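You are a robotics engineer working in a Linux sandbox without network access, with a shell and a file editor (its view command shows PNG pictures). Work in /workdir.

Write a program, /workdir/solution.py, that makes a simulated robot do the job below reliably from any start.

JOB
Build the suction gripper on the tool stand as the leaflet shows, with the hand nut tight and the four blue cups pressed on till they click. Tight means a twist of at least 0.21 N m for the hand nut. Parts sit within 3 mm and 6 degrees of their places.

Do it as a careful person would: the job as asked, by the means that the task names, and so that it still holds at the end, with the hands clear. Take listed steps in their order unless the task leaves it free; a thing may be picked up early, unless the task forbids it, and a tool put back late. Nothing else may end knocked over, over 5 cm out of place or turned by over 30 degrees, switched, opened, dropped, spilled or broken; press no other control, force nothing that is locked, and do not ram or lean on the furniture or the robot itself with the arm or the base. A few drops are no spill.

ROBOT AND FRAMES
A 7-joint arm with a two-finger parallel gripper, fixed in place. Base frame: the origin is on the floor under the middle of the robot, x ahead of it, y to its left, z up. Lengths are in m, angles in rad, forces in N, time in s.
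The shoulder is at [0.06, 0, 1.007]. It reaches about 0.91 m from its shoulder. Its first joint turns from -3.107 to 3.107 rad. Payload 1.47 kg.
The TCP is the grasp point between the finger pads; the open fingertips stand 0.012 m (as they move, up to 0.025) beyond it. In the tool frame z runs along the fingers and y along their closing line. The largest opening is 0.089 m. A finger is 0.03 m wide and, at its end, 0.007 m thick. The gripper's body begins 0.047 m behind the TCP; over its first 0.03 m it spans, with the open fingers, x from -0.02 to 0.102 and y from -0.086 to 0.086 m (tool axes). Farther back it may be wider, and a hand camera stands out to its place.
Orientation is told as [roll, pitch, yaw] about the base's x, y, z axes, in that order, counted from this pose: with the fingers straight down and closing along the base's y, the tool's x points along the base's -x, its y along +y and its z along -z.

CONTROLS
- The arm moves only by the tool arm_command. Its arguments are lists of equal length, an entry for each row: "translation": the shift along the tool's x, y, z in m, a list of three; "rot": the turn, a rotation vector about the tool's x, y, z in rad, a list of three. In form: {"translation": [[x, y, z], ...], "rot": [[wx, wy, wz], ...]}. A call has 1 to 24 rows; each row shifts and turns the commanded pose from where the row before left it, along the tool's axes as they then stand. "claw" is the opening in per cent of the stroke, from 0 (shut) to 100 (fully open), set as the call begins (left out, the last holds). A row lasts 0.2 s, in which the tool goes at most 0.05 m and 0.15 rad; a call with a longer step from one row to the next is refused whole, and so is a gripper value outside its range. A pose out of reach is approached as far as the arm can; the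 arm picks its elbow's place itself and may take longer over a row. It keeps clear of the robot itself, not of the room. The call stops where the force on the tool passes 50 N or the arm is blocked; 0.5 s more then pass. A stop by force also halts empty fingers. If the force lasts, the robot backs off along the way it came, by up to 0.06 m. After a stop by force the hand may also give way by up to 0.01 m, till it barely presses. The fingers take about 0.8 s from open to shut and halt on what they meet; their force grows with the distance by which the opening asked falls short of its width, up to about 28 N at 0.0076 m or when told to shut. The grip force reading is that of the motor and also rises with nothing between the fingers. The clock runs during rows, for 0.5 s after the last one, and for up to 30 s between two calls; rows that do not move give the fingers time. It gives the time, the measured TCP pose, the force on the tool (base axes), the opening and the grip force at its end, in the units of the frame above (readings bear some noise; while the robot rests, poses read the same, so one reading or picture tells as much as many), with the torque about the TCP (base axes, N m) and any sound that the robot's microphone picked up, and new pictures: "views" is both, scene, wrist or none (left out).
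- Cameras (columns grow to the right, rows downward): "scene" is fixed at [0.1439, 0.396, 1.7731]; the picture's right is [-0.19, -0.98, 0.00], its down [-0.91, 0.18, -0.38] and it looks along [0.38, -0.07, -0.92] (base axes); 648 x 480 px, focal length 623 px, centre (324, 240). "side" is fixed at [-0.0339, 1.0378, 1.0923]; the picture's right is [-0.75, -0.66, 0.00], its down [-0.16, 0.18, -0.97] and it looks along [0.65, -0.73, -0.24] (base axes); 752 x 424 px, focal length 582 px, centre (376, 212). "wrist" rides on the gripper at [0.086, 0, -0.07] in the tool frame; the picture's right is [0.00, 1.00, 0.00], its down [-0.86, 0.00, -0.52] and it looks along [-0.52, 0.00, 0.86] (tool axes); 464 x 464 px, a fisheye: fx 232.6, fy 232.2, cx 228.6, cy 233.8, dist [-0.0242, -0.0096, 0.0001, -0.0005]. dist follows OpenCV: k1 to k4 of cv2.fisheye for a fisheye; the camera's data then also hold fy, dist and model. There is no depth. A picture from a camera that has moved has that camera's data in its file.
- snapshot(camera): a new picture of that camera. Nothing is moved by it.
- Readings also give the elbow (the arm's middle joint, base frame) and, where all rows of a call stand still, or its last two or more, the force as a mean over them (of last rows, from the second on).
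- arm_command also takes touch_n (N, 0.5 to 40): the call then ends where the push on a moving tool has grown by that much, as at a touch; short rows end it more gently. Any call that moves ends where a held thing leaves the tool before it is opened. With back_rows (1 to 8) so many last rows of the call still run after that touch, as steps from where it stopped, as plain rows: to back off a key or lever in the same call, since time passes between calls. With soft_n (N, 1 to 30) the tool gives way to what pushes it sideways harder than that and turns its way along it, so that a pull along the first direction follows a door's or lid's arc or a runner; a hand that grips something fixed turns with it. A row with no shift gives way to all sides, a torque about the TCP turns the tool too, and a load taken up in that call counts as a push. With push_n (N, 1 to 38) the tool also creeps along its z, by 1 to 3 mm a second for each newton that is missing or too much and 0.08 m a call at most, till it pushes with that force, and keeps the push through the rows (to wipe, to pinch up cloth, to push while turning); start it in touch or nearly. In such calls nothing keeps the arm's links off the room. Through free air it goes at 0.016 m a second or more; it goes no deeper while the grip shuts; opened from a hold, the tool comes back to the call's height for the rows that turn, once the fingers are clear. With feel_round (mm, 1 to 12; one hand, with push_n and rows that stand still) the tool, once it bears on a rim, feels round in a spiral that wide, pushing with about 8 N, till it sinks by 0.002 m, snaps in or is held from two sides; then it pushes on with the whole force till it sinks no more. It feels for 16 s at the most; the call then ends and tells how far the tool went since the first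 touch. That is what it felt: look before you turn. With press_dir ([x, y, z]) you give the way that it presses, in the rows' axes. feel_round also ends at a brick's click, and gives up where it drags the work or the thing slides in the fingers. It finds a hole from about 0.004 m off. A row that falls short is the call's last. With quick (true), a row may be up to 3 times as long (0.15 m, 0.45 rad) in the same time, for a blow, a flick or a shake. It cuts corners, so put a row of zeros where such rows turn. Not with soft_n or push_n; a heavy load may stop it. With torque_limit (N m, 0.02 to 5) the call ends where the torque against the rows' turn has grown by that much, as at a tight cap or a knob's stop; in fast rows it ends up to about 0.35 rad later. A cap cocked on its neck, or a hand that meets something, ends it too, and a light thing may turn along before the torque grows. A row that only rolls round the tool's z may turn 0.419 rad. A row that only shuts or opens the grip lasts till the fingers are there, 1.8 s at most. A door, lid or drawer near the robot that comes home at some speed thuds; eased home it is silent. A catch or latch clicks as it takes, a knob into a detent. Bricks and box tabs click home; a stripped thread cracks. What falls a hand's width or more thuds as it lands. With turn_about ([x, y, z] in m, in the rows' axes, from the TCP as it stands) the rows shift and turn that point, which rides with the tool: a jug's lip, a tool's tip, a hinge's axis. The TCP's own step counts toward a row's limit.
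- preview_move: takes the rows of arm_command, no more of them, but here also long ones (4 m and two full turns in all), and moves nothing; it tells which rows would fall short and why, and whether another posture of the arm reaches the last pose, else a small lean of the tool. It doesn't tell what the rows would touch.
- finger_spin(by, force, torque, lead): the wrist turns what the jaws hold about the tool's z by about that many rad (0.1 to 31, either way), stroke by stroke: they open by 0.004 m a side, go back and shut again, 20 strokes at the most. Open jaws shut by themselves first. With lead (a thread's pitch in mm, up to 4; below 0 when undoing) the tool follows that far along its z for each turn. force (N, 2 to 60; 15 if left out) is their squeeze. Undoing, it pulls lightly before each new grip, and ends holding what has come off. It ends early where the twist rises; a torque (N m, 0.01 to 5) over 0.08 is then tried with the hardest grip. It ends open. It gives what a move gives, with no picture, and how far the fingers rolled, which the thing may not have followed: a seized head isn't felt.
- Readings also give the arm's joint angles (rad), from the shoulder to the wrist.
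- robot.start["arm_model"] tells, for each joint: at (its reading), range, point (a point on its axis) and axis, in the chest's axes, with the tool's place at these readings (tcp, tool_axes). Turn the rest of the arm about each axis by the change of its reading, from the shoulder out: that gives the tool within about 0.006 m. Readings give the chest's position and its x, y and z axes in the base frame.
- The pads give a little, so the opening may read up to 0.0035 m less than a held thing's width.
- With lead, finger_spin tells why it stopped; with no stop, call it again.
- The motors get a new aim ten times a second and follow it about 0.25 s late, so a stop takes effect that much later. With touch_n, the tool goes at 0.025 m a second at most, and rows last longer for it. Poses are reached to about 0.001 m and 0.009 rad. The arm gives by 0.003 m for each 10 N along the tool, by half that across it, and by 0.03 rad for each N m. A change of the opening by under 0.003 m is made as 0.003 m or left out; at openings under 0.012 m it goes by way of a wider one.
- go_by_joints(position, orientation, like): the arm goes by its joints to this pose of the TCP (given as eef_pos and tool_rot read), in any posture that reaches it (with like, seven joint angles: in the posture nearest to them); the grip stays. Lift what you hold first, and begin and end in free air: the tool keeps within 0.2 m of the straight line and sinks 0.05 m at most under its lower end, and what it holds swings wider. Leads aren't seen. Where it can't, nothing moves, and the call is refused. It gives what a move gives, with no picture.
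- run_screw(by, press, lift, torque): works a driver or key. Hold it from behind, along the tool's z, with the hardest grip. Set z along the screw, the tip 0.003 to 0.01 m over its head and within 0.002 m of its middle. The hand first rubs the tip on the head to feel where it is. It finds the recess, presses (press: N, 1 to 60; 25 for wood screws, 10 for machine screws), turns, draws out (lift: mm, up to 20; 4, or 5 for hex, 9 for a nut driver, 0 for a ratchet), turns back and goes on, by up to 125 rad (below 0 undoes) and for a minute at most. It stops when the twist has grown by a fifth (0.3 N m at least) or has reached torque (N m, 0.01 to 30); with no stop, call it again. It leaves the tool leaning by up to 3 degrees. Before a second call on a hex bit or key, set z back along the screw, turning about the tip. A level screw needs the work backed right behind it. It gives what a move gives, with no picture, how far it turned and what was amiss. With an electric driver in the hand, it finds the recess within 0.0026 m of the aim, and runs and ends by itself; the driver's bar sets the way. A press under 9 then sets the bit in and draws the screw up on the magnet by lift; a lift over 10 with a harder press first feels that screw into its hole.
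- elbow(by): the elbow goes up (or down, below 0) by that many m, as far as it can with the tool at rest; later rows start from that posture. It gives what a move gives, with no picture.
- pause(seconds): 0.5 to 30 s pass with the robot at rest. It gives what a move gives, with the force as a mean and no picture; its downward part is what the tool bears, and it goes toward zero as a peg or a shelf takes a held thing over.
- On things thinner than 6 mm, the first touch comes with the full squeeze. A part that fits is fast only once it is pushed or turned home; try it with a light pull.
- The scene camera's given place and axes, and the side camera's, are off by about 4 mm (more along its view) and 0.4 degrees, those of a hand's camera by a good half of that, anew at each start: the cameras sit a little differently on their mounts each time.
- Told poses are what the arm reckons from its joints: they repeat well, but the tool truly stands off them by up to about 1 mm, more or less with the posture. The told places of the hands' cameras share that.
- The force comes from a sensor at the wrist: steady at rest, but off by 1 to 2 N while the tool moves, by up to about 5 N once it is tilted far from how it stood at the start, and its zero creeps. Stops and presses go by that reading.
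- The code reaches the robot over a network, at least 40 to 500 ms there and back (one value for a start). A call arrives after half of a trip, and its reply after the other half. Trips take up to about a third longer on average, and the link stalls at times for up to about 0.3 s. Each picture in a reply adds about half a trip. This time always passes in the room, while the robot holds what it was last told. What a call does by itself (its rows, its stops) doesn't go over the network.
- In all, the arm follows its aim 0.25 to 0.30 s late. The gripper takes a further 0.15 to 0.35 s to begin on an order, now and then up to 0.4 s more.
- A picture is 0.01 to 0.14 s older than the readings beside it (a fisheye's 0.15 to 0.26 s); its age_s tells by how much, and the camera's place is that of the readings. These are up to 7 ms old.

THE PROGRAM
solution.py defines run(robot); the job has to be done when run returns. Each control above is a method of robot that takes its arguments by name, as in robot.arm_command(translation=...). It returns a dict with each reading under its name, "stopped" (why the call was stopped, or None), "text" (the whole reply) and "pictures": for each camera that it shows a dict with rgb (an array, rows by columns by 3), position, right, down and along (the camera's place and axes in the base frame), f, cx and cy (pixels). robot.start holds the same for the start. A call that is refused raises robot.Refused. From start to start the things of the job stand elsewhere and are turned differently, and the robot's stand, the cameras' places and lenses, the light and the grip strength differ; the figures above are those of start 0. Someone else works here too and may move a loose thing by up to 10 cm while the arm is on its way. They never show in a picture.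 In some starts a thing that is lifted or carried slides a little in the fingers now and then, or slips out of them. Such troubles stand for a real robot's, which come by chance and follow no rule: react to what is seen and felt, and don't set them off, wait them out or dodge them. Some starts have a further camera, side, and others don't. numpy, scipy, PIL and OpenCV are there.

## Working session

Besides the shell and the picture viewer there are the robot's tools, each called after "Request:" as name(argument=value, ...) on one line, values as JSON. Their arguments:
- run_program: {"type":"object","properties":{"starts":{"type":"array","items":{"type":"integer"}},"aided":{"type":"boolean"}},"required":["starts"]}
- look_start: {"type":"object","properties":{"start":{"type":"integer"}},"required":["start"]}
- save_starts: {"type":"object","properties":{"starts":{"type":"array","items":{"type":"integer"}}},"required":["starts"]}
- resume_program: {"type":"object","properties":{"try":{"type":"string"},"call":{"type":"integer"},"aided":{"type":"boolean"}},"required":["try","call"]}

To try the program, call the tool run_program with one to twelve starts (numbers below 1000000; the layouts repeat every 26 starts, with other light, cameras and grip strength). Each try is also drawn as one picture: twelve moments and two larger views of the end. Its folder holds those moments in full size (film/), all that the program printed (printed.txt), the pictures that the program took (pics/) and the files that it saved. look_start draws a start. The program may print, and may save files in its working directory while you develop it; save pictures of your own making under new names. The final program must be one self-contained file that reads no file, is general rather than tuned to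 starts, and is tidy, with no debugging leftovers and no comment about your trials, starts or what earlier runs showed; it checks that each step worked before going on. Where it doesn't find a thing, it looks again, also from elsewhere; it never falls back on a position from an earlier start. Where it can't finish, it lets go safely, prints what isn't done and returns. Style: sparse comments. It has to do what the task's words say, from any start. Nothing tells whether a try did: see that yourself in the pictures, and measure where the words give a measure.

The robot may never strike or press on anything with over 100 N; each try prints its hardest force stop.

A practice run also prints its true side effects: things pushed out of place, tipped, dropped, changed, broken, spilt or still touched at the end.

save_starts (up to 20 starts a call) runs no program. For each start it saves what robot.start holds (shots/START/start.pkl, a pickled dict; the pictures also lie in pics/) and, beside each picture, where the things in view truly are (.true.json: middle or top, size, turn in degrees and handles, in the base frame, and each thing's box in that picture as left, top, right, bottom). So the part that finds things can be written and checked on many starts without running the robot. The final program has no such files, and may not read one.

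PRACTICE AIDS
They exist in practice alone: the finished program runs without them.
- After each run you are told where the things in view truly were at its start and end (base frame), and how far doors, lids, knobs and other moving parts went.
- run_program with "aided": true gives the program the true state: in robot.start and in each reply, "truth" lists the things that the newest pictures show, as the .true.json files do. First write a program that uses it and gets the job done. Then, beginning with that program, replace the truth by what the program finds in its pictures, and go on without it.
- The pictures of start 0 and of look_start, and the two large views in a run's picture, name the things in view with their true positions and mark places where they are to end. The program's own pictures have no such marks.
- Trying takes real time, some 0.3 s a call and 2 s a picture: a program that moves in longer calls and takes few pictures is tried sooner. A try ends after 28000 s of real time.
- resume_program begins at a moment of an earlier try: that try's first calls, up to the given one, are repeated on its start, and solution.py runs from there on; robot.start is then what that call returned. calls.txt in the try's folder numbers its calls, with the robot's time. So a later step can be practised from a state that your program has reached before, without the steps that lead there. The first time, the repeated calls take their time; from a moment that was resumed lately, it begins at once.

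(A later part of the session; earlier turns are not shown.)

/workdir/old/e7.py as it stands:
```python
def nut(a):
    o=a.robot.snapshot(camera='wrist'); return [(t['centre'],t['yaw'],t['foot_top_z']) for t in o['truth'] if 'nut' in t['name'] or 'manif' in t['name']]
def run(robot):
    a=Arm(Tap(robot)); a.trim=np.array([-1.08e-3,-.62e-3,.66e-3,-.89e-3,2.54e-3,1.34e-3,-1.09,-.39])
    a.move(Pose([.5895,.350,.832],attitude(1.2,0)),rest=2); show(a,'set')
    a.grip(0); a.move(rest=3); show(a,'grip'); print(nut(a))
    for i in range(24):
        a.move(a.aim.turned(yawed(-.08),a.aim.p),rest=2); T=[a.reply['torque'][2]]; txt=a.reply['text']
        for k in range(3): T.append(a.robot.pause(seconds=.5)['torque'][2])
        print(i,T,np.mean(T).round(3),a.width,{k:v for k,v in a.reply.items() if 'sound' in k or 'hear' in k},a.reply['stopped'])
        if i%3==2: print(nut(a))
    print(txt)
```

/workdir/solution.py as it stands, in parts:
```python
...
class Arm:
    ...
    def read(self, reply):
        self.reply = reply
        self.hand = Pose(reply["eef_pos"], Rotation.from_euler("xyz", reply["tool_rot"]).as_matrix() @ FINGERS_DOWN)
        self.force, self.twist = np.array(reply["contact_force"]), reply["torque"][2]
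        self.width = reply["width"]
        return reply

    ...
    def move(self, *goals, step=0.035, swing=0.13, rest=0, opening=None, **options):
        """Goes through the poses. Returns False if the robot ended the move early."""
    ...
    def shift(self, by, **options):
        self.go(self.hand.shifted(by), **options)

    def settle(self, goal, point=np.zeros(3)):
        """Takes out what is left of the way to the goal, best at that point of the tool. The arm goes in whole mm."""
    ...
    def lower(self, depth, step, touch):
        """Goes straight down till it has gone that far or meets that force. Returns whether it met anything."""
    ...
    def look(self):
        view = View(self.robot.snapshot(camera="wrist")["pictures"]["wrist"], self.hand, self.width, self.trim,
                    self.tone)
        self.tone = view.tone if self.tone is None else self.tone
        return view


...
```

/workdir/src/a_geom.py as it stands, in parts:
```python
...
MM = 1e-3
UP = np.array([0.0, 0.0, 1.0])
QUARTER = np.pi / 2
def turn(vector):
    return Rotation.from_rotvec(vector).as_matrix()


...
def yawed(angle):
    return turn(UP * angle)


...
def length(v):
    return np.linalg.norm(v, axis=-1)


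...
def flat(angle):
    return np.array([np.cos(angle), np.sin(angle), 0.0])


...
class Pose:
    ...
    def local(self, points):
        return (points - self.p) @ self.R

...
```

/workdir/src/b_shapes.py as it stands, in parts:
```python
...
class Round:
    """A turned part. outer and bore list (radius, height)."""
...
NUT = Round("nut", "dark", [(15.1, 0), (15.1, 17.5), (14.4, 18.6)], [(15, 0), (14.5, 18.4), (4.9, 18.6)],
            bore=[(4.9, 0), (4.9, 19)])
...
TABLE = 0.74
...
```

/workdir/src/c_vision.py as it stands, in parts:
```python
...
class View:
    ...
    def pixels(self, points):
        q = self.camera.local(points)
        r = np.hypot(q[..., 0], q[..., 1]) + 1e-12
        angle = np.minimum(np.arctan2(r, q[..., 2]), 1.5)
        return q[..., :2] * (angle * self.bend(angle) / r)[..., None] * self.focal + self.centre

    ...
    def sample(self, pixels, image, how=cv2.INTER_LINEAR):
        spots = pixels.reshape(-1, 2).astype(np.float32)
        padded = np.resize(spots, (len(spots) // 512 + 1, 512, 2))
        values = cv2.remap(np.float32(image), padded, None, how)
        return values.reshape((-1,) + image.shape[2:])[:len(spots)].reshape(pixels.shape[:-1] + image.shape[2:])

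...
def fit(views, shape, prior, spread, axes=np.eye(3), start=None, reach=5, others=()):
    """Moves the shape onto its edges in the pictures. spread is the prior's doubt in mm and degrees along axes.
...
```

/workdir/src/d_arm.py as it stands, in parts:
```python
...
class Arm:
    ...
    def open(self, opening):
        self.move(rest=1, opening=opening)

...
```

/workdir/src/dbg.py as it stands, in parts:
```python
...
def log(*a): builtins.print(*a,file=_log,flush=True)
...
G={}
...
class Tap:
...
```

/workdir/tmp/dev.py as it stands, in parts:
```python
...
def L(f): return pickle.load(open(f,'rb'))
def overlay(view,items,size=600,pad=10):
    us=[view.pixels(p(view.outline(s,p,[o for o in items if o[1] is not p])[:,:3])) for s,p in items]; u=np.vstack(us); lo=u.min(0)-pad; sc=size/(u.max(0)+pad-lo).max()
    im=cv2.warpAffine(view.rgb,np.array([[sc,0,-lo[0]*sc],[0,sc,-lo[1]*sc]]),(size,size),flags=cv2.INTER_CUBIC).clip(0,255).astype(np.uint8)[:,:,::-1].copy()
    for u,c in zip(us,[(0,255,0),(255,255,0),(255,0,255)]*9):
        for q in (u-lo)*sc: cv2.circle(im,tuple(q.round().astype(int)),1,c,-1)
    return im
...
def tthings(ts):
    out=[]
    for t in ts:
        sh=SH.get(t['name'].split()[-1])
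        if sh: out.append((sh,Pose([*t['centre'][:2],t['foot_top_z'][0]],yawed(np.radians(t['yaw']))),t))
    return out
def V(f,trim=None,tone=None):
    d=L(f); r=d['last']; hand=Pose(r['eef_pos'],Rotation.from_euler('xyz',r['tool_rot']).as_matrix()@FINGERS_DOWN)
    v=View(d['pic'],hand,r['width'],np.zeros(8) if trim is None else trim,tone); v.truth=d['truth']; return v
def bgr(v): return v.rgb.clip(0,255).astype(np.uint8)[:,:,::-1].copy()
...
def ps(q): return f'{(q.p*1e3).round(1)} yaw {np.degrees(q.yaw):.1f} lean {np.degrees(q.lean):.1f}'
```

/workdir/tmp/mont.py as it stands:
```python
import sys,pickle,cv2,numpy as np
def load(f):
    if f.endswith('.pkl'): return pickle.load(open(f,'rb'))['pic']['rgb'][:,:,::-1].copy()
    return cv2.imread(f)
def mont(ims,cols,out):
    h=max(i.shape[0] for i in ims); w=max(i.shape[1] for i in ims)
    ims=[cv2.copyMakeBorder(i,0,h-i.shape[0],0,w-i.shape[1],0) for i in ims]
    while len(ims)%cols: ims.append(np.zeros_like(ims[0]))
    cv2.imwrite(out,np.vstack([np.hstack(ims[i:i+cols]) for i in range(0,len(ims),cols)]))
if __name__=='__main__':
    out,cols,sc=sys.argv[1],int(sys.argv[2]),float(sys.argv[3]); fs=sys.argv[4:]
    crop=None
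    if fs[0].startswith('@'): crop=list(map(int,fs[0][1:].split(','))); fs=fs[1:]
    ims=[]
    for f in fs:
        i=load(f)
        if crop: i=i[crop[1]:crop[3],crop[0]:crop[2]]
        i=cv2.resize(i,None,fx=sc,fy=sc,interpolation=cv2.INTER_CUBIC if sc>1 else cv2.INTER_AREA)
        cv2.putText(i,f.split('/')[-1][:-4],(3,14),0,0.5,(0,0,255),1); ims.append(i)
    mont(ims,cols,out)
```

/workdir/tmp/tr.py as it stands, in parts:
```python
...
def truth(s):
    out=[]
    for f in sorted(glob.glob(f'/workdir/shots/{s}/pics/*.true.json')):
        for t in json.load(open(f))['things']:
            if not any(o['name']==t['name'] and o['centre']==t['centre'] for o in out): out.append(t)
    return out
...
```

```bash
cd /workdir && cat > tmp/n2.py <<'EOF'
from dev import *
d='/workdir/runs/016_start0'
st=L(d+'/s021.pkl'); tone=st['tone']; trim=st['trim']
import os
vs=[]
for f in sorted(glob.glob(d+'/v*.pkl')):
    n=int(f[-7:-4])
    if n<264: continue
    v=V(f,trim,tone)
    x=[x for x in tthings(v.truth) if x[0] is NUT]
    if not x: continue
    s,p,t=x[0]
    if t['tilt']>1 or length(v.camera.p-t['centre'])>0.27: continue
    p=Pose([t['centre'][0]-.0008,t['centre'][1],TABLE if t['foot_top_z'][0]<.7415 else t['centre'][2]-.0093])
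    top=Round('nut','dark',NUT.outer.tolist(),[(14.5,18.4),(4.9,18.6)],bore=[(4.9,0),(4.9,19)]); top.walls=[]
    p,sh=fit([v],top,p,[2,2,.01,.01,.01,.01],reach=3)
    c=p.local(v.camera.p); el=np.degrees(np.arctan2(c[2],np.hypot(*c[:2]))); b=np.arctan2(c[1],c[0])
    # profile across the near lower edge, as height on r=15.1 wall
    zs=np.arange(-4,9,.25)
    prof=np.mean([v.sample(v.pixels(p(np.array([flat(b+a)*.0151+UP*z*MM for z in zs]))),v.rgb).mean(1) for a in np.linspace(-.5,.5,9)],0)
    g=-np.gradient(np.log(prof+5)); 
    print(n,'el %.0f dist %.0f foot %.0f edge z %.1f'%(el,length(c)*1e3,(p.p[2]-TABLE)*1e3,zs[g.argmax()]),prof[::4].round())
EOF
cd tmp && python3 n2.py | sort -k3 -n | awk 'NR%2==0'; ls ../old; grep -l finger_spin ../runs/*/calls.txt
```

```text
314 el 45 dist 134 foot -0 edge z 4.8 [61. 57. 53. 49. 46. 42. 40. 38. 33. 22. 16. 16. 16.]
277 el 48 dist 135 foot -0 edge z 0.0 [21. 19. 16. 14. 12. 10.  9.  8.  9. 10. 11. 10. 11.]
387 el 48 dist 131 foot -0 edge z -2.8 [19. 17. 14. 12. 11.  9.  8.  8. 10. 12. 12. 11. 10.]
525 el 48 dist 131 foot -0 edge z -1.5 [26. 24. 21. 17. 15. 14. 12. 11. 12. 12. 13. 13. 13.]
534 el 48 dist 130 foot 86 edge z 5.0 [50. 55. 59. 62. 63. 64. 65. 63. 50. 30. 20. 20. 20.]
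336 el 49 dist 136 foot -0 edge z -2.2 [26. 23. 20. 17. 16. 14. 12. 11. 12. 13. 12. 13. 12.]
362 el 49 dist 136 foot -0 edge z -0.5 [25. 22. 18. 16. 14. 12. 11. 11. 11. 12. 13. 12. 12.]
457 el 49 dist 135 foot -0 edge z -0.5 [24. 22. 20. 17. 14. 13. 11. 10. 11. 12. 12. 11. 11.]
502 el 49 dist 136 foot -0 edge z 0.8 [20. 17. 15. 13. 11.  9.  8.  8.  8.  9.  8.  9.  8.]
480 el 50 dist 136 foot -0 edge z 1.2 [25. 22. 20. 17. 15. 14. 11. 11. 11. 12. 12. 11. 11.]
413 el 56 dist 232 foot -0 edge z 5.5 [116. 108.  98.  88.  79.  72.  67.  61.  55.  46.  38.  32.  30.]
270 el 62 dist 189 foot -0 edge z 5.2 [79. 78. 76. 74. 72. 70. 65. 59. 51. 41. 34. 29. 25.]
521 el 62 dist 187 foot -0 edge z 6.0 [73. 71. 70. 68. 66. 64. 60. 55. 47. 39. 33. 27. 24.]
292 el 63 dist 189 foot -0 edge z 4.8 [75. 74. 72. 71. 69. 66. 62. 56. 49. 40. 33. 28. 25.]
355 el 63 dist 188 foot -0 edge z 6.0 [75. 74. 73. 72. 70. 68. 63. 57. 49. 41. 35. 29. 26.]
449 el 63 dist 188 foot -0 edge z 5.8 [69. 68. 68. 66. 65. 62. 59. 54. 48. 40. 32. 27. 24.]
497 el 63 dist 190 foot -0 edge z 4.8 [79. 77. 76. 74. 73. 70. 66. 60. 51. 42. 35. 29. 26.]
288 el 66 dist 241 foot -0 edge z 6.5 [133. 132. 130. 129. 126. 122. 115. 105.  92.  78.  64.  52.  43.]
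304 el 66 dist 243 foot -0 edge z 6.2 [120. 118. 116. 114. 111. 106. 100.  91.  80.  68.  57.  47.  39.]
327 el 66 dist 241 foot -0 edge z 6.5 [142. 141. 140. 138. 135. 132. 124. 114. 102.  87.  72.  57.  47.]
351 el 66 dist 241 foot -0 edge z 7.5 [134. 132. 129. 126. 122. 117. 111. 101.  89.  77.  65.  54.  44.]
375 el 66 dist 242 foot -0 edge z 6.0 [131. 129. 127. 125. 123. 118. 111. 103.  91.  78.  65.  54.  45.]
423 el 66 dist 242 foot -0 edge z 6.0 [119. 117. 114. 112. 109. 106. 101.  92.  81.  69.  57.  46.  38.]
447 el 66 dist 242 foot -0 edge z 6.5 [137. 135. 134. 132. 130. 127. 121. 114. 103.  89.  74.  60.  49.]
474 el 66 dist 240 foot -0 edge z 6.2 [113. 112. 111. 111. 109. 104.  97.  89.  79.  69.  58.  49.  43.]
495 el 66 dist 241 foot -0 edge z 6.5 [119. 118. 116. 114. 112. 107.  99.  90.  80.  68.  57.  47.  41.]
519 el 66 dist 241 foot -0 edge z 6.0 [124. 122. 119. 117. 114. 110. 104.  95.  86.  75.  64.  54.  46.]
433 el 67 dist 140 foot -0 edge z 4.8 [54. 53. 52. 52. 51. 50. 48. 45. 41. 37. 34. 31. 30.]
base0.py
e1.py
e2.py
e3.py
e4.py
e4lib.py
e5.py
e6.py
e7.py
e8.py
e9.py
../runs/007_start0/calls.txt
../runs/008_start0/calls.txt
../runs/009_start0/calls.txt
../runs/010_start0/calls.txt
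../runs/011_start0/calls.txt
../runs/016_start0/calls.txt
```

```bash
cd /workdir && cat > tmp/n3.py <<'EOF'
from dev import *
d='/workdir/runs/016_start0'
st=L(d+'/s021.pkl'); tone=st['tone']; trim=st['trim']
ims=[]
for f in sorted(glob.glob(d+'/v*.pkl')):
    n=int(f[-7:-4])
    if n<534: continue
    v=V(f,trim,tone)
    x=[x for x in tthings(v.truth) if x[0] is NUT]
    if not x: continue
    s,p,t=x[0]; print(n,t)
    u=v.pixels(np.array(t['centre'])); sc=300/(232*.05/length(v.camera.p-t['centre']))
    ims.append(cv2.warpAffine(np.uint8(255*(bgr(v)/255.)**.6),np.array([[sc,0,150-u[0]*sc],[0,sc,150-u[1]*sc]]),(300,300),flags=cv2.INTER_CUBIC))
import json
for f in sorted(glob.glob('/workdir/shots/*/pics/000_side.png'))[:12]:
    j=json.load(open(f.replace('.png','.true.json')))
    j=j if isinstance(j,list) else j.get('things',j)
    for t in j:
        if 'nut' in t['name']:
            b=t.get('box') or t.get('box_px'); im=cv2.imread(f); c=np.array([b[0]+b[2],b[1]+b[3]])/2; sc=8
            ims.append(cv2.warpAffine(im,np.array([[sc,0,150-c[0]*sc],[0,sc,150-c[1]*sc]]),(300,300),flags=cv2.INTER_CUBIC))
mont(ims[:12],4,'a.png')
EOF
cd tmp && python3 n3.py | cut -c1-200; grep -n "finger_spin\|push_n\|touch_n" ../old/e7.py ../old/e8.py ../old/e9.py | cut -c1-220; ls ../runs/011_start0 | head -20
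```

```text
534 {'name': 'hand nut', 'centre': [0.591, 0.35, 0.835], 'size': [0.032, 0.032, 0.019], 'yaw': 29.0, 'tilt': 0, 'foot_top_z': [0.825, 0.844]}
542 {'name': 'hand nut', 'centre': [0.686, 0.412, 0.756], 'size': [0.032, 0.032, 0.019], 'yaw': 149.0, 'tilt': 90, 'foot_top_z': [0.733, 0.779]}
544 {'name': 'hand nut', 'centre': [0.686, 0.412, 0.756], 'size': [0.032, 0.032, 0.019], 'yaw': 149.0, 'tilt': 90, 'foot_top_z': [0.733, 0.779]}
546 {'name': 'hand nut', 'centre': [0.686, 0.412, 0.756], 'size': [0.032, 0.032, 0.019], 'yaw': 149.0, 'tilt': 90, 'foot_top_z': [0.733, 0.779]}
548 {'name': 'hand nut', 'centre': [0.686, 0.412, 0.756], 'size': [0.032, 0.032, 0.019], 'yaw': 149.0, 'tilt': 90, 'foot_top_z': [0.733, 0.779]}
550 {'name': 'hand nut', 'centre': [0.686, 0.412, 0.756], 'size': [0.032, 0.032, 0.019], 'yaw': 149.0, 'tilt': 90, 'foot_top_z': [0.733, 0.779]}
554 {'name': 'hand nut', 'centre': [0.686, 0.412, 0.756], 'size': [0.032, 0.032, 0.019], 'yaw': 149.0, 'tilt': 90, 'foot_top_z': [0.733, 0.779]}
../old/e8.py:17:                a.move(a.aim.shifted(-UP*.014),step=.002,touch_n=push); show(a,'touch'); print(a.reply['text'][-200:]); print(tr(a),((a.hand*held).p-stem.p)*1e3)
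../old/e8.py:20:            a.move(a.aim.shifted(-UP*.014),step=.002,touch_n=3); show(a,'touch')
../old/e8.py:21:            a.move(rest=3,push_n=20,feel_round=4); show(a,'feel'); print(a.reply['text'][-400:]); print(tr(a),((a.hand*held).p-stem.p)*1e3)
calls.txt
film
film.png
pics
printed.txt
solution.py
v004.pkl
v009.pkl
v010.pkl
v012.pkl
v013.pkl
v015.pkl
v017.pkl
v019.pkl
v021.pkl
v024.pkl
v026.pkl
v031.pkl
v032.pkl
v034.pkl
```

View /workdir/tmp/a.png

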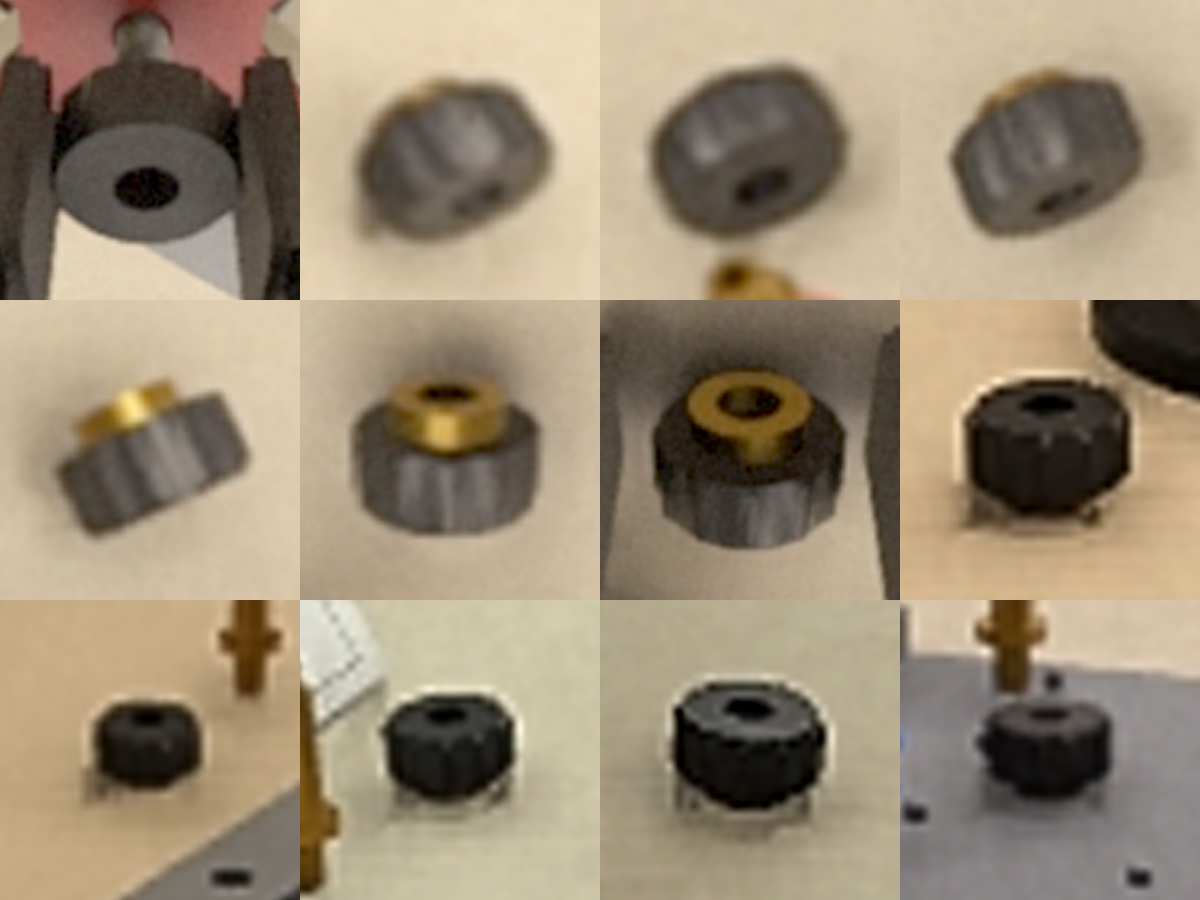

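```bash
cd /workdir && grep -n "fin n0" -B9 -A1 runs/016_start0/log.txt | tail -12 | cut -c1-200; for r in 007 008 009 010 011; do echo == $r; grep -n -i "nut\|spin\|rolled" runs/${r}_start0/printed.txt | head -8 | cut -c1-260; done; grep -n "finger_spin" -B14 runs/011_start0/solution.py | tail -42 | cut -c1-200
```

```text
--
822-  .530 arm n24  p[591.1 350.6 149.7] F[-0.2, 0.4, -0.1] T0.0 w30.7  
823-  .531 arm n4  p[591.  350.3 125.2] F[-0.4, 0.2, -0.5] T-0.02 w30.7  
824-  .532 arm n3  p[590.7 351.7 112.9] F[0.0, 0.4, -0.4] T-0.01 w30.7  
825-  .533 arm n2  p[590.8 350.6 112.9] F[0.0, 0.3, -0.3] T-0.01 w30.7  
826-  fit@534 fit_held nut [590.4 350.1  84.7] y-135.2 a[-0.6 -0.2] d[-0.2  0.1 -0.2] s0.74 | err [-0.7  0.  -1. ] tilt 0
827-  fit@534 line_up group [-0.3  0.7  0. ] y0.0 a[0. 0.] d[-0.3  0.7  0. ] s0.69 
828-  .535 arm n2  p[591.  351.9 113. ] F[-0.3, 0.1, -0.5] T0.0 w30.7  
829-  +536 arm n17 touch_n=3 p[591.3 351.7 105.6] F[-0.4, 0.1, 0.2] T0.0 w30.7  STOP stopped in row 12: the force on the tool changed by as much as was asked; the commanded pose now lies on the row's 
830-  .537 pau n0 seconds=0.6 p[591.3 351.7 105.6] F[-0.4, 0.2, -0.2] T-0.01 w30.7  
831:  +538 fin n0 by=9 force=15 torque=0.3 lead=1.5 p[591.6 353.6 102.7] F[0.0, 0.3, -0.1] T-0.01 w0.0 {'fingers rolled': 3.316} STOP the grip shut on nothing
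832-  .539 arm n11  p[590.5 352.  104.4] F[-0.3, 0.2, -0.2] T-0.01 w0.0  
== 007
47:fingers rolled: 6.004
== 008
1:[1] spin p [589.6 350.2 840.1] err [0. 0. 0.] [0. 0. 0.] F [-0.1, 0.3, -0.5] T [-0.04, -0.02, 0.0] w 0.0471 0.1  {'mean force': [0.7, 0.68, -0.81], 'fingers rolled': 14.992, 'strokes': 6}
14:fingers rolled: 14.992
16:['stopped', 'text', 'time', 'eef_pos', 'tool_rot', 'contact_force', 'mean force', 'torque', 'width', 'grip_force', 'joint angles', 'elbow', 'chest position', 'chest axes', 'fingers rolled', 'strokes', 'truth', 'pictures']
17:[{'name': 'hand nut', 'centre': [0.59, 0.35, 0.819], 'size': [0.032, 0.032, 0.019], 'yaw': 115.0, 'tilt': 0, 'foot_top_z': [0.809, 0.828]}]
18:[3] spin p [590.9 350.2 834.4] err [0. 0. 0.] [0. 0. 0.] F [-0.1, 0.4, -0.2] T [-0.07, 0.0, 0.01] w 0.0477 0.1  {'mean force': [-0.72, 0.43, -0.74], 'fingers rolled': 14.992, 'strokes': 6}
31:fingers rolled: 14.992
33:['stopped', 'text', 'time', 'eef_pos', 'tool_rot', 'contact_force', 'mean force', 'torque', 'width', 'grip_force', 'joint angles', 'elbow', 'chest position', 'chest axes', 'fingers rolled', 'strokes', 'truth', 'pictures']
34:[{'name': 'hand nut', 'centre': [0.59, 0.35, 0.815], 'size': [0.032, 0.032, 0.019], 'yaw': -26.0, 'tilt': 0, 'foot_top_z': [0.806, 0.825]}]
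== 009
== 010
== 011
```

```bash
cd /workdir && sed -n 20,60p runs/007_start0/printed.txt | cut -c1-220; tail -32 runs/007_start0/solution.py | cut -c1-200
```

```text
slack 0.04325059317627966
[18] pre p [569.  451.8 816.7] err [ 0.  -1.2 -1.9] [-2.14 -1.85 -0.41] F [-0.3, 0.3, -0.2] T [-0.03, -0.03, 0.01] w 0.0443 0.1  
[567.21 452.81 740.  ] yaw 0.00 ax [ 0.   -0.01] 0.5590551181102362
[20] down p [567.9 452.2 767.8] err [ 0.69 -0.6  -0.81] [-0.44 -3.99 -0.41] F [0.1, 0.1, 0.0] T [-0.01, 0.01, 0.0] w 0.0443 0.1  
[21] grip p [567.9 452.2 768. ] err [ 0.69 -0.6  -0.61] [-0.44 -3.99 -0.41] F [0.0, 0.2, 0.3] T [-0.03, 0.0, 0.01] w 0.0319 27.9  {'mean force': [0.08, 0.18, 0.16]}
[23] lifted p [567.6 452.1 918.9] err [ 0.39 -0.7  -1.1 ] [-0.44 -3.99  0.59] F [-0.3, 0.2, -0.5] T [-0.03, -0.03, 0.0] w 0.0319 27.3  {'mean force': [-0.28, -0.05, -0.06]}
in hand [566.77 450.01 888.77] yaw 0.04 ax [ 0.14 -1.17] 0.7338709677419355 exp [566.91 452.71 890.9 ] yaw 0.06 ax [ 0.   -0.01]
[25] over p [589.6 349.2 875. ] err [-0.12 -0.64 -1.17] [-1.42 -1.4  -3.41] F [-0.1, -0.1, -0.5] T [0.01, 0.0, 0.0] w 0.0319 28.0  
[589.49 349.64 846.49] yaw -41.39 ax [-1.85 -2.55] 0.59 | [589.02 351.61 799.02] yaw -2.84 ax [-1.02  1.66] 0.75
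[27] al p [589.8 353.2 855.8] err [-0.07 -0.49 -1.82] [ 0.91 -3.85 -3.06] F [0.1, 0.1, -0.6] T [-0.02, 0.03, 0.01] w 0.0319 28.4  
[588.59 352.04 827.57] yaw -41.38 ax [-0.54  0.5 ] 0.63 | [588.96 351.47 798.33] yaw -3.25 ax [-0.99  1.67] 0.7
[29] al p [590.8 353.2 851.7] err [ 0.6  -0.21 -0.67] [ 3.51 -2.1   0.08] F [0.1, 0.1, -0.6] T [-0.01, 0.02, 0.0] w 0.0319 28.8  
off [0.64 0.33 6.15]
[30] touch p [591.2 353.3 845.5] err [0. 0. 0.] [0. 0. 0.] F [0.0, 0.1, 0.6] T [-0.02, -0.01, 0.0] w 0.0319 27.8 stopped in row 3: the force on the tool changed by as much as was asked; the commanded pose now lies on the
off [ 1.16  0.48 -0.05]
time: 185.2
eef_pos: [0.5905, 0.3512, 0.8445]
tool_rot: [0.019, 0.049, 1.065]
contact_force: [0.2, 0.2, -0.1]
mean force: [0.22, 0.07, -0.15]
torque: [-0.01, 0.02, -0.01]
width: 0.048
grip_force: 0.0
joint angles: [0.838, 0.766, -0.367, 1.326, 0.269, 1.15, 2.52]
elbow: [0.2341, 0.1641, 1.1841]
chest position: [0.0001, 0.0001, 1.007]
chest axes: [[1.0, 0.0, 0.0], [0.0, 1.0, 0.0], [0.0, 0.0, 1.0]]
fingers rolled: 6.004
strokes: 3
[33]  p [590.5 351.2 844.5] err [0. 0. 0.] [0. 0. 0.] F [0.3, 0.3, -0.1] T [-0.03, 0.05, 0.0] w 0.048 0.0  {'mean force': [0.21, 0.21, -0.08]}
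    g=Pose(goal.p-R@held.p,R)
    a.move(Pose([*g.p[:2],.92],R),g.shifted(UP*heights[0]),rest=1); show(a,'over')
    for h in heights[1:]:
        v=a.look(); m3,ok=fit(v,sh,a.hand*held,[1,.7,1,1,3,1],axes=a.hand.R); held=a.hand.inv()*m3
        refpose,ok2=fit(v,ref,refpose,[3,3,.5,.1,.1,3],others=[(sh,m3),*others]); print(ps(m3),round(ok,2),'|',ps(refpose),round(ok2,2))
        goal=refpose*local
        if isinstance(sh,Round): goal=Pose(goal.p,turn_between(m3.axis,UP)@m3.R)
        else: goal=Pose(goal.p,yawed(goal.yaw-wrap(goal.yaw-m3.yaw,QUARTER)*0+QUARTER*np.round((m3.yaw-goal.yaw)/QUARTER)))
        a.move(goal.shifted(UP*h+np.array(bias))*m3.inv()*a.aim,step=.01,rest=1); show(a,'al')
    print('off',((a.hand*held).p-goal.p)*1e3)
    a.move(a.aim.shifted(-UP*(h+depth)),step=.004,touch_n=push); show(a,'touch')
    print('off',((a.hand*held).p-goal.p)*1e3)
    return held,goal
def run(robot):
    a=Arm(Tap(robot)); a.trim=np.array([-1.08e-3,-.62e-3,.66e-3,-.89e-3,2.54e-3,1.34e-3,-1.09,-.39])
    man=Pose([.589,.350,.774],yawed(-.053))
    ret=Pose([.69,.519,.756],yawed(-.01))
    for t in np.arange(.2,.8,.05):
        R=attitude(0,t); s=slack(Pose(ret.p+[-.05,0,.09]-R@np.array([-.015,0,.025]),R))
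        if s>.012: break
    print('tilt',t)
    held=pick(a,RETAINER,ret,0,t,-.0035,0,.026,.04,gx=-.015,off=.05)
    stems=[(STEM,man*Pose(flat(k*QUARTER)*.05+UP*.006)) for k in range(4)]
    held,goal=place(a,RETAINER,held,MANIFOLD,man,Pose([0,0,.024]),-.053,t,[.06,.047,.044],.002,others=stems)
    v=a.look(); m3,ok=fit(v,RETAINER,a.hand*held,[3,3,3,3,3,3],others=stems); print(ps(m3),ok)
    a.grip(.04); a.move(a.aim.shifted(UP*.07),step=.02,rest=1); show(a,'up')
    v=a.look(); ret,ok=fit(v,RETAINER,goal,[3,3,3,3,3,3],others=stems); print(ps(ret),ok)
    held=pick(a,NUT,Pose([.569,.453,.74]),1.5,0,.004,0,.031,.044)
    held,goal=place(a,NUT,held,RETAINER,ret,Pose([0,0,.019]),.78,0,[.03,.01,.005],.005,others=stems)
    a.look()
    print(a.robot.finger_spin(by=6.0,force=15,torque=0.3,lead=1.5)['text'])
    a.read(a.robot.pause(seconds=.5)); a.aim=a.hand; show(a); a.look()
```

```bash
cd /workdir && cat mk.sh && cat > tmp/x1.py <<'EOF'
def run(robot):
    G['tap']=Tap(robot); a=Arm(G['tap']); a.gripping=True
    R=a.hand.R; z0=a.hand.p[2]
    for dx,dy in ((0,0),(-1,0),(-2,0),(-3,0),(1,0),(-1,-1),(-1,-2),(-1,1),(-1,2)):
        g=Pose([.591+dx*MM,.3505+dy*MM,z0-.005],R); a.settle(g); a.lower(.009,.001,4); log('=>',dx,dy,(a.hand.p-UP*TABLE)*1e3)
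        a.shift(UP*(z0-.005-a.hand.p[2]),step=.003)
    g=Pose([.5915,.3525,z0-.005],R); a.settle(g); a.lower(.009,.001,3)
    a.move(rest=3,push_n=8,feel_round=3); log(a.reply['text'][-300:])
    a.look(); log([t for t in G['tap'].truth if 'nut' in t['name']])
    for i in range(3):
        a.read(a.robot.arm_command(translation=[[0,0,0]]*5,rot=[[0,0,.3]]*5,push_n=6))
        a.look(); log([t for t in G['tap'].truth if 'nut' in t['name']])
EOF
cat > mkx.sh <<'EOF'
#!/bin/sh
cd /workdir; cat src/[a-y]_*.py src/dbg.py > solution.py; echo >> solution.py; cat "$1" >> solution.py
EOF
chmod +x mkx.sh; ./mkx.sh tmp/x1.py
```

```text
#!/bin/sh
cd /workdir; if [ "$1" = final ]; then cat src/[a-y]_*.py > solution.py; else cat src/[a-y]_*.py src/dbg.py $1 > solution.py; fi
python -c "compile(open('solution.py').read(),'s','exec')"
```

Request:
resume_program(try="016_start0", call=533, aided=true)

```text
start 0: the program ran to its end; ended at 905 s after 53 calls; force stops 0; side effects: grip nut is still touched; picture: runs/017_start0/film.png
truly, at the start (base frame, m): cross manifold middle [0.507, 0.601, 0.75], turned 15.0 degrees; cross retainer middle [0.69, 0.52, 0.758], turned -90.0 degrees; brass stem middle [0.67, 0.344, 0.769], turned 136.0 degrees; brass stem middle [0.743, 0.258, 0.769], turned -3.0 degrees; brass stem middle [0.454, 0.302, 0.769], turned -47.0 degrees; brass stem middle [0.7, 0.27, 0.769], turned 123.0 degrees; suction cup middle [0.52, 0.288, 0.754], turned 115.0 degrees; suction cup middle [0.399, 0.265, 0.754], turned -6.0 degrees; suction cup middle [0.555, 0.188, 0.759], turned -150.0 degrees; suction cup middle [0.471, -0.041, 0.754], turned -88.0 degrees; hand nut middle [0.569, 0.453, 0.749], turned -63.0 degrees
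truly, at the end (base frame, m): cross manifold middle [0.59, 0.35, 0.785], turned 0.0 degrees; cross retainer middle [0.591, 0.351, 0.801], turned -91.0 degrees; brass stem middle [0.59, 0.301, 0.809], turned -171.0 degrees; brass stem middle [0.541, 0.351, 0.809], turned 12.0 degrees; brass stem middle [0.641, 0.35, 0.809], turned -52.0 degrees; brass stem middle [0.591, 0.401, 0.809], turned 137.0 degrees; suction cup middle [0.52, 0.288, 0.754], turned 115.0 degrees; suction cup middle [0.399, 0.265, 0.754], turned -6.0 degrees; suction cup middle [0.555, 0.188, 0.759], turned -150.0 degrees; suction cup middle [0.471, -0.041, 0.754], turned -88.0 degrees; hand nut middle [0.59, 0.35, 0.822], turned 171.0 degrees; leaflet middle [0.904, 0.449, 0.873], turned -88.0 degrees
```

```bash
cd /workdir && grep -v '^  \.' runs/017_start0/log.txt | grep -v "^  +.*touch_n" | cut -c1-260; tail -8 runs/017_start0/log.txt | cut -c1-200 | grep '^  \.'
```

```text
=> 0 0 [591.2 349.9 105.7]
=> -1 0 [589.8 350.5 100.6]
=> -2 0 [589.7 350.4 100.6]
=> -3 0 [588.8 350.1 103. ]
=> 1 0 [592.1 350.8 105.9]
=> -1 -1 [589.4 350.3 100.9]
=> -1 -2 [590.3 348.4 105.9]
=> -1 1 [590.1 352.  105.8]
=> -1 2 [590.2 352.2 105.8]
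  +45 arm n3 push_n=8 feel_round=3 p[589.5 350.  100.5] F[-0.1, 0.2, -0.3] T-0.01 w30.7 {'the tool went since the first touch': [-0.0024, -0.0021, -0.0052]} STOP stopped in row 3: it sank and bears again, or is held from two sides; the commanded pose is now th
0.3]
mean force: [-0.17, 0.18, -0.32]
torque: [-0.01, -0.02, -0.02]
width: 0.0307
grip_force: 27.9
joint angles: [-2.019, -0.841, 2.365, 1.415, 0.616, 1.126, -0.525]
elbow: [0.1991, 0.203, 1.1739]
chest position: [0.0001, 0.0001, 1.007]
chest axes: [[1.0, 0.0, 0.0], [0.0, 1.0, 0.0], [0.0, 0.0, 1.0]]
[{'name': 'hand nut', 'centre': [0.59, 0.35, 0.822], 'size': [0.032, 0.032, 0.019], 'yaw': 29.0, 'tilt': 0, 'foot_top_z': [0.813, 0.832]}]
[{'name': 'hand nut', 'centre': [0.59, 0.35, 0.822], 'size': [0.032, 0.032, 0.019], 'yaw': -57.0, 'tilt': 0, 'foot_top_z': [0.813, 0.832]}]
[{'name': 'hand nut', 'centre': [0.59, 0.35, 0.822], 'size': [0.032, 0.032, 0.019], 'yaw': -143.0, 'tilt': 0, 'foot_top_z': [0.812, 0.831]}]
[{'name': 'hand nut', 'centre': [0.59, 0.35, 0.822], 'size': [0.032, 0.032, 0.019], 'yaw': 171.0, 'tilt': 0, 'foot_top_z': [0.812, 0.831]}]
  .48 arm n5 push_n=6 p[589.7 350.1  99.8] F[-0.5, 0.1, 5.1] T0.02 w30.7  
  .50 arm n5 push_n=6 p[590.  349.6  99.4] F[-0.6, -1.5, 4.4] T0.0 w30.7  
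  .52 arm n5 push_n=6 p[590.  349.5  99.1] F[-2.9, -0.9, 4.7] T0.0 w30.7  
```

```bash
cd /workdir && cat > tmp/n4.py <<'EOF'
from dev import *
d='/workdir/runs/016_start0'
st=L(d+'/s021.pkl'); tone=st['tone']; trim=st['trim']
def mk(hr,hh,r,H=18.6):
    return Round('nut','dark',[(hr,0),(hr,hh),(r,hh+.01),(r,17.5),(14.4,H)],[(hr,0),(4.9,0),(r-.1,hh),(14.5,H-.2),(4.9,H)],bore=[(4.9,0),(4.9,19)])
vs=[V(f'{d}/v{n:03d}.pkl',trim,tone) for n in (542,544,546,548,550,554)]
best=None
N=mk(9.3,5.5,15.1)
for yaw in np.radians(np.arange(0,360,15)):
    R=yawed(yaw)@turn([0,QUARTER,0]); p=Pose(np.array([.6852,.412,.7555])-R@N.middle,R)
    q,s=fit(vs,N,p,[3,3,2,6,6,10],reach=5)
    if not best or s>best[0]: best=(s,q)
print(best[0],ps(best[1]))
for hr in (8.5,9,9.5,10):
  print(hr,[round(fit(vs,mk(hr,hh,15.1),best[1],[3,3,2,6,6,10],reach=2)[1],2) for hh in (5,5.5,6,6.5,7)])
for r in (14.5,14.8,15.1,15.4): print(r,fit(vs,mk(9.3,6,r),best[1],[3,3,2,6,6,10],reach=2)[1])
N=mk(9.3,6,15.1); q,s=fit(vs,N,best[1],[3,3,2,6,6,10],reach=2)
ims=[overlay(v,[(N,q)],300,8) for v in vs[2:]]
for pair in ((266,268),(288,290),(304,306),(421,423)):
    ws=[V(f'{d}/v{n:03d}.pkl',trim,tone) for n in pair]
    t=[x for x in tthings(ws[0].truth) if x[0] is NUT][0]
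    for hh in (4,5,6):
        q,s=fit(ws,mk(9.3,hh,15.1),t[1],[4,4,3,6,6,6],reach=6); print(pair,hh,ps(q),round(s,2))
ims+=[overlay(v,[(N,q)],300,8) for v in ws]
for n in (393,534):
    v=V(f'{d}/v{n:03d}.pkl',trim,tone); t=[x for x in tthings(v.truth) if x[0] is NUT][0]
    q,s=fit([v],N,t[1],[2,2,.3,.1,.1,.1],reach=4); ims.append(overlay(v,[(N,q)],300,8))
mont(ims,4,'a.png')
EOF
cd tmp && python3 n4.py
```

```text
0.7196029776674938 [690.7 420.8 756.6] yaw 81.6 lean 91.2
8.5 [0.7, 0.7, 0.65, 0.63, 0.57]
9 [0.74, 0.71, 0.68, 0.64, 0.6]
9.5 [0.73, 0.71, 0.67, 0.63, 0.6]
10 [0.69, 0.68, 0.64, 0.6, 0.58]
14.5 0.6073170731707317
14.8 0.6312576312576312
15.1 0.6551724137931034
15.4 0.6944099378881987
(266, 268) 4 [568.7 452.  741.7] yaw -62.9 lean 2.3 0.78
(266, 268) 5 [568.5 452.  741.6] yaw -62.9 lean 2.3 0.82
(266, 268) 6 [568.3 452.  741.3] yaw -62.8 lean 2.7 0.85
(288, 290) 4 [432.7 413.9 742.4] yaw -89.3 lean 2.5 0.77
(288, 290) 5 [432.5 413.9 742.2] yaw -89.7 lean 2.6 0.82
(288, 290) 6 [432.4 413.7 741.8] yaw -89.9 lean 3.4 0.84
(304, 306) 4 [512.7 400.9 742. ] yaw -89.8 lean 2.2 0.8
(304, 306) 5 [512.6 400.9 741.9] yaw -89.9 lean 2.3 0.85
(304, 306) 6 [512.6 400.8 741.6] yaw -90.2 lean 2.9 0.86
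(421, 423) 4 [612.4 534.5 741. ] yaw 26.9 lean 1.6 0.8
(421, 423) 5 [612.1 534.5 740.9] yaw 26.8 lean 1.6 0.85
(421, 423) 6 [611.9 534.5 740.6] yaw 26.9 lean 1.8 0.85
```

View /workdir/tmp/a.png

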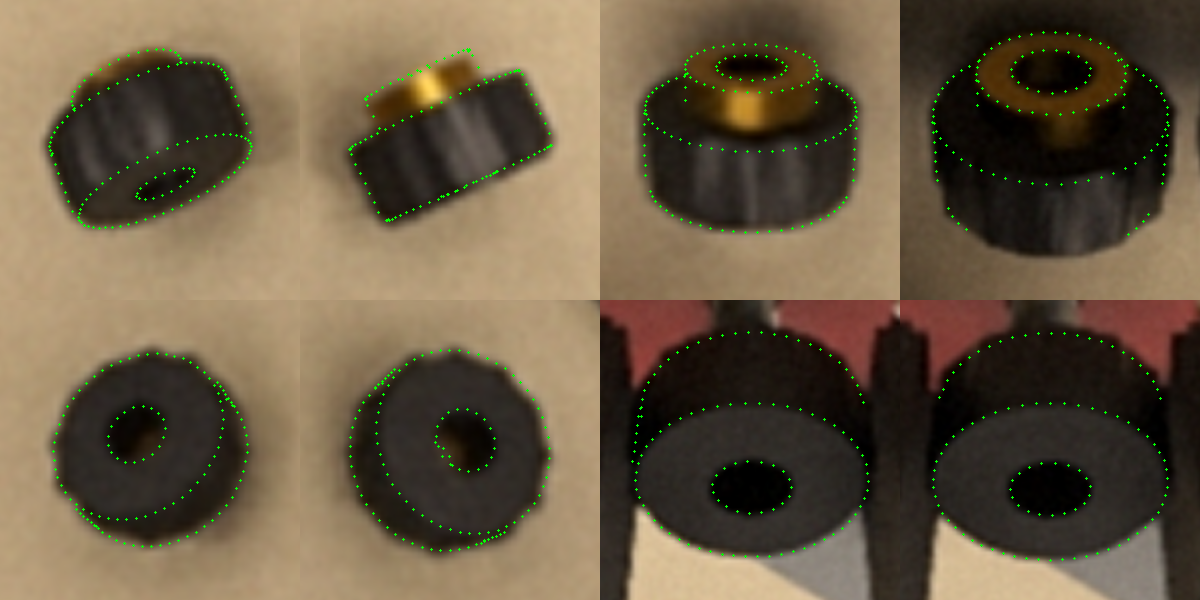

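```bash
cd /workdir && cat > tmp/n5.py <<'EOF'
from dev import *
d='/workdir/runs/016_start0'
st=L(d+'/s021.pkl'); tone=st['tone']; trim=st['trim']
def mk(hh,r,rt,H,b=4.9):
    return Round('nut','dark',[(9.2,0),(9.2,hh),(r,hh+.01),(r,H)],[(9.2,0),(b,0),(r,hh),(rt,H),(b,H)],bore=[(b,0),(b,19)])
sets=[[V(f'{d}/v{n:03d}.pkl',trim,tone) for n in pair] for pair in ((266,268),(288,290),(304,306),(421,423),(445,447),(375,377))]
for a in [(5.7,15.4,15.2,18.8),(5.7,15.4,15.4,19),(6,15.3,15.3,19),(5.5,15.2,15.0,19),(5.7,15.5,15.5,19,5.1),(5.7,15.3,15.1,19,5.1)]:
    out=[]
    for ws in sets:
        t=[x for x in tthings(ws[0].truth) if x[0] is NUT][0]
        q,s=fit(ws,mk(*a),t[1],[4,4,3,6,6,6],reach=6); out.append([(q.p[2]-TABLE)*1e3,np.degrees(q.lean),s])
    print(a,np.mean(out,0),np.max(out,0))
EOF
cd tmp && python3 n5.py
```

```text
(5.7, 15.4, 15.2, 18.8) [-0.065  8.161  0.652] [ 0.377 15.462  0.722]
(5.7, 15.4, 15.4, 19) [-0.678  9.607  0.635] [ 0.029 17.181  0.717]
(6, 15.3, 15.3, 19) [-0.429  8.508  0.669] [ 0.08  16.266  0.74 ]
(5.5, 15.2, 15.0, 19) [-0.008  4.797  0.69 ] [0.407 7.275 0.75 ]
(5.7, 15.5, 15.5, 19, 5.1) [-1.168 11.347  0.626] [-0.206 17.027  0.696]
(5.7, 15.3, 15.1, 19, 5.1) [-0.246  7.574  0.659] [ 0.116 13.274  0.734]
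```

```bash
cd /workdir/tmp && sed -i 's/^for a in \[.*\]:$/for a in [(5.5,15.1,14.5,19),(5.5,15.1,14.7,19),(5,15.1,14.7,19),(5,15.2,14.8,19),(5.5,15.3,14.7,19),(5.5,15,14.7,19,4.7),(5.2,15.1,14.7,19,4.7)]:/' n5.py && sed -i 's/out.append(\[(q.p\[2\]-TABLE)\*1e3,np.degrees(q.lean),s\])/out.append([(q.p[2]-TABLE)*1e3,np.degrees(q.lean),s,fit(ws,mk(*a),t[1],[2,2,.01,.01,.01,3],reach=2)[1]])/' n5.py && python3 n5.py
```

```text
(5.5, 15.1, 14.5, 19) [1.302 2.199 0.811 0.72 ] [1.92  3.642 0.876 0.787]
(5.5, 15.1, 14.7, 19) [1.041 2.324 0.765 0.699] [1.647 3.206 0.797 0.737]
(5, 15.1, 14.7, 19) [1.21  2.337 0.757 0.679] [1.964 3.259 0.785 0.717]
(5, 15.2, 14.8, 19) [0.567 4.092 0.712 0.659] [0.949 6.156 0.759 0.692]
(5.5, 15.3, 14.7, 19) [1.167 2.548 0.74  0.67 ] [1.923 4.017 0.78  0.706]
(5.5, 15, 14.7, 19, 4.7) [1.005 2.4   0.768 0.715] [1.841 3.257 0.802 0.743]
(5.2, 15.1, 14.7, 19, 4.7) [1.249 2.22  0.753 0.684] [2.322 3.41  0.79  0.709]
```

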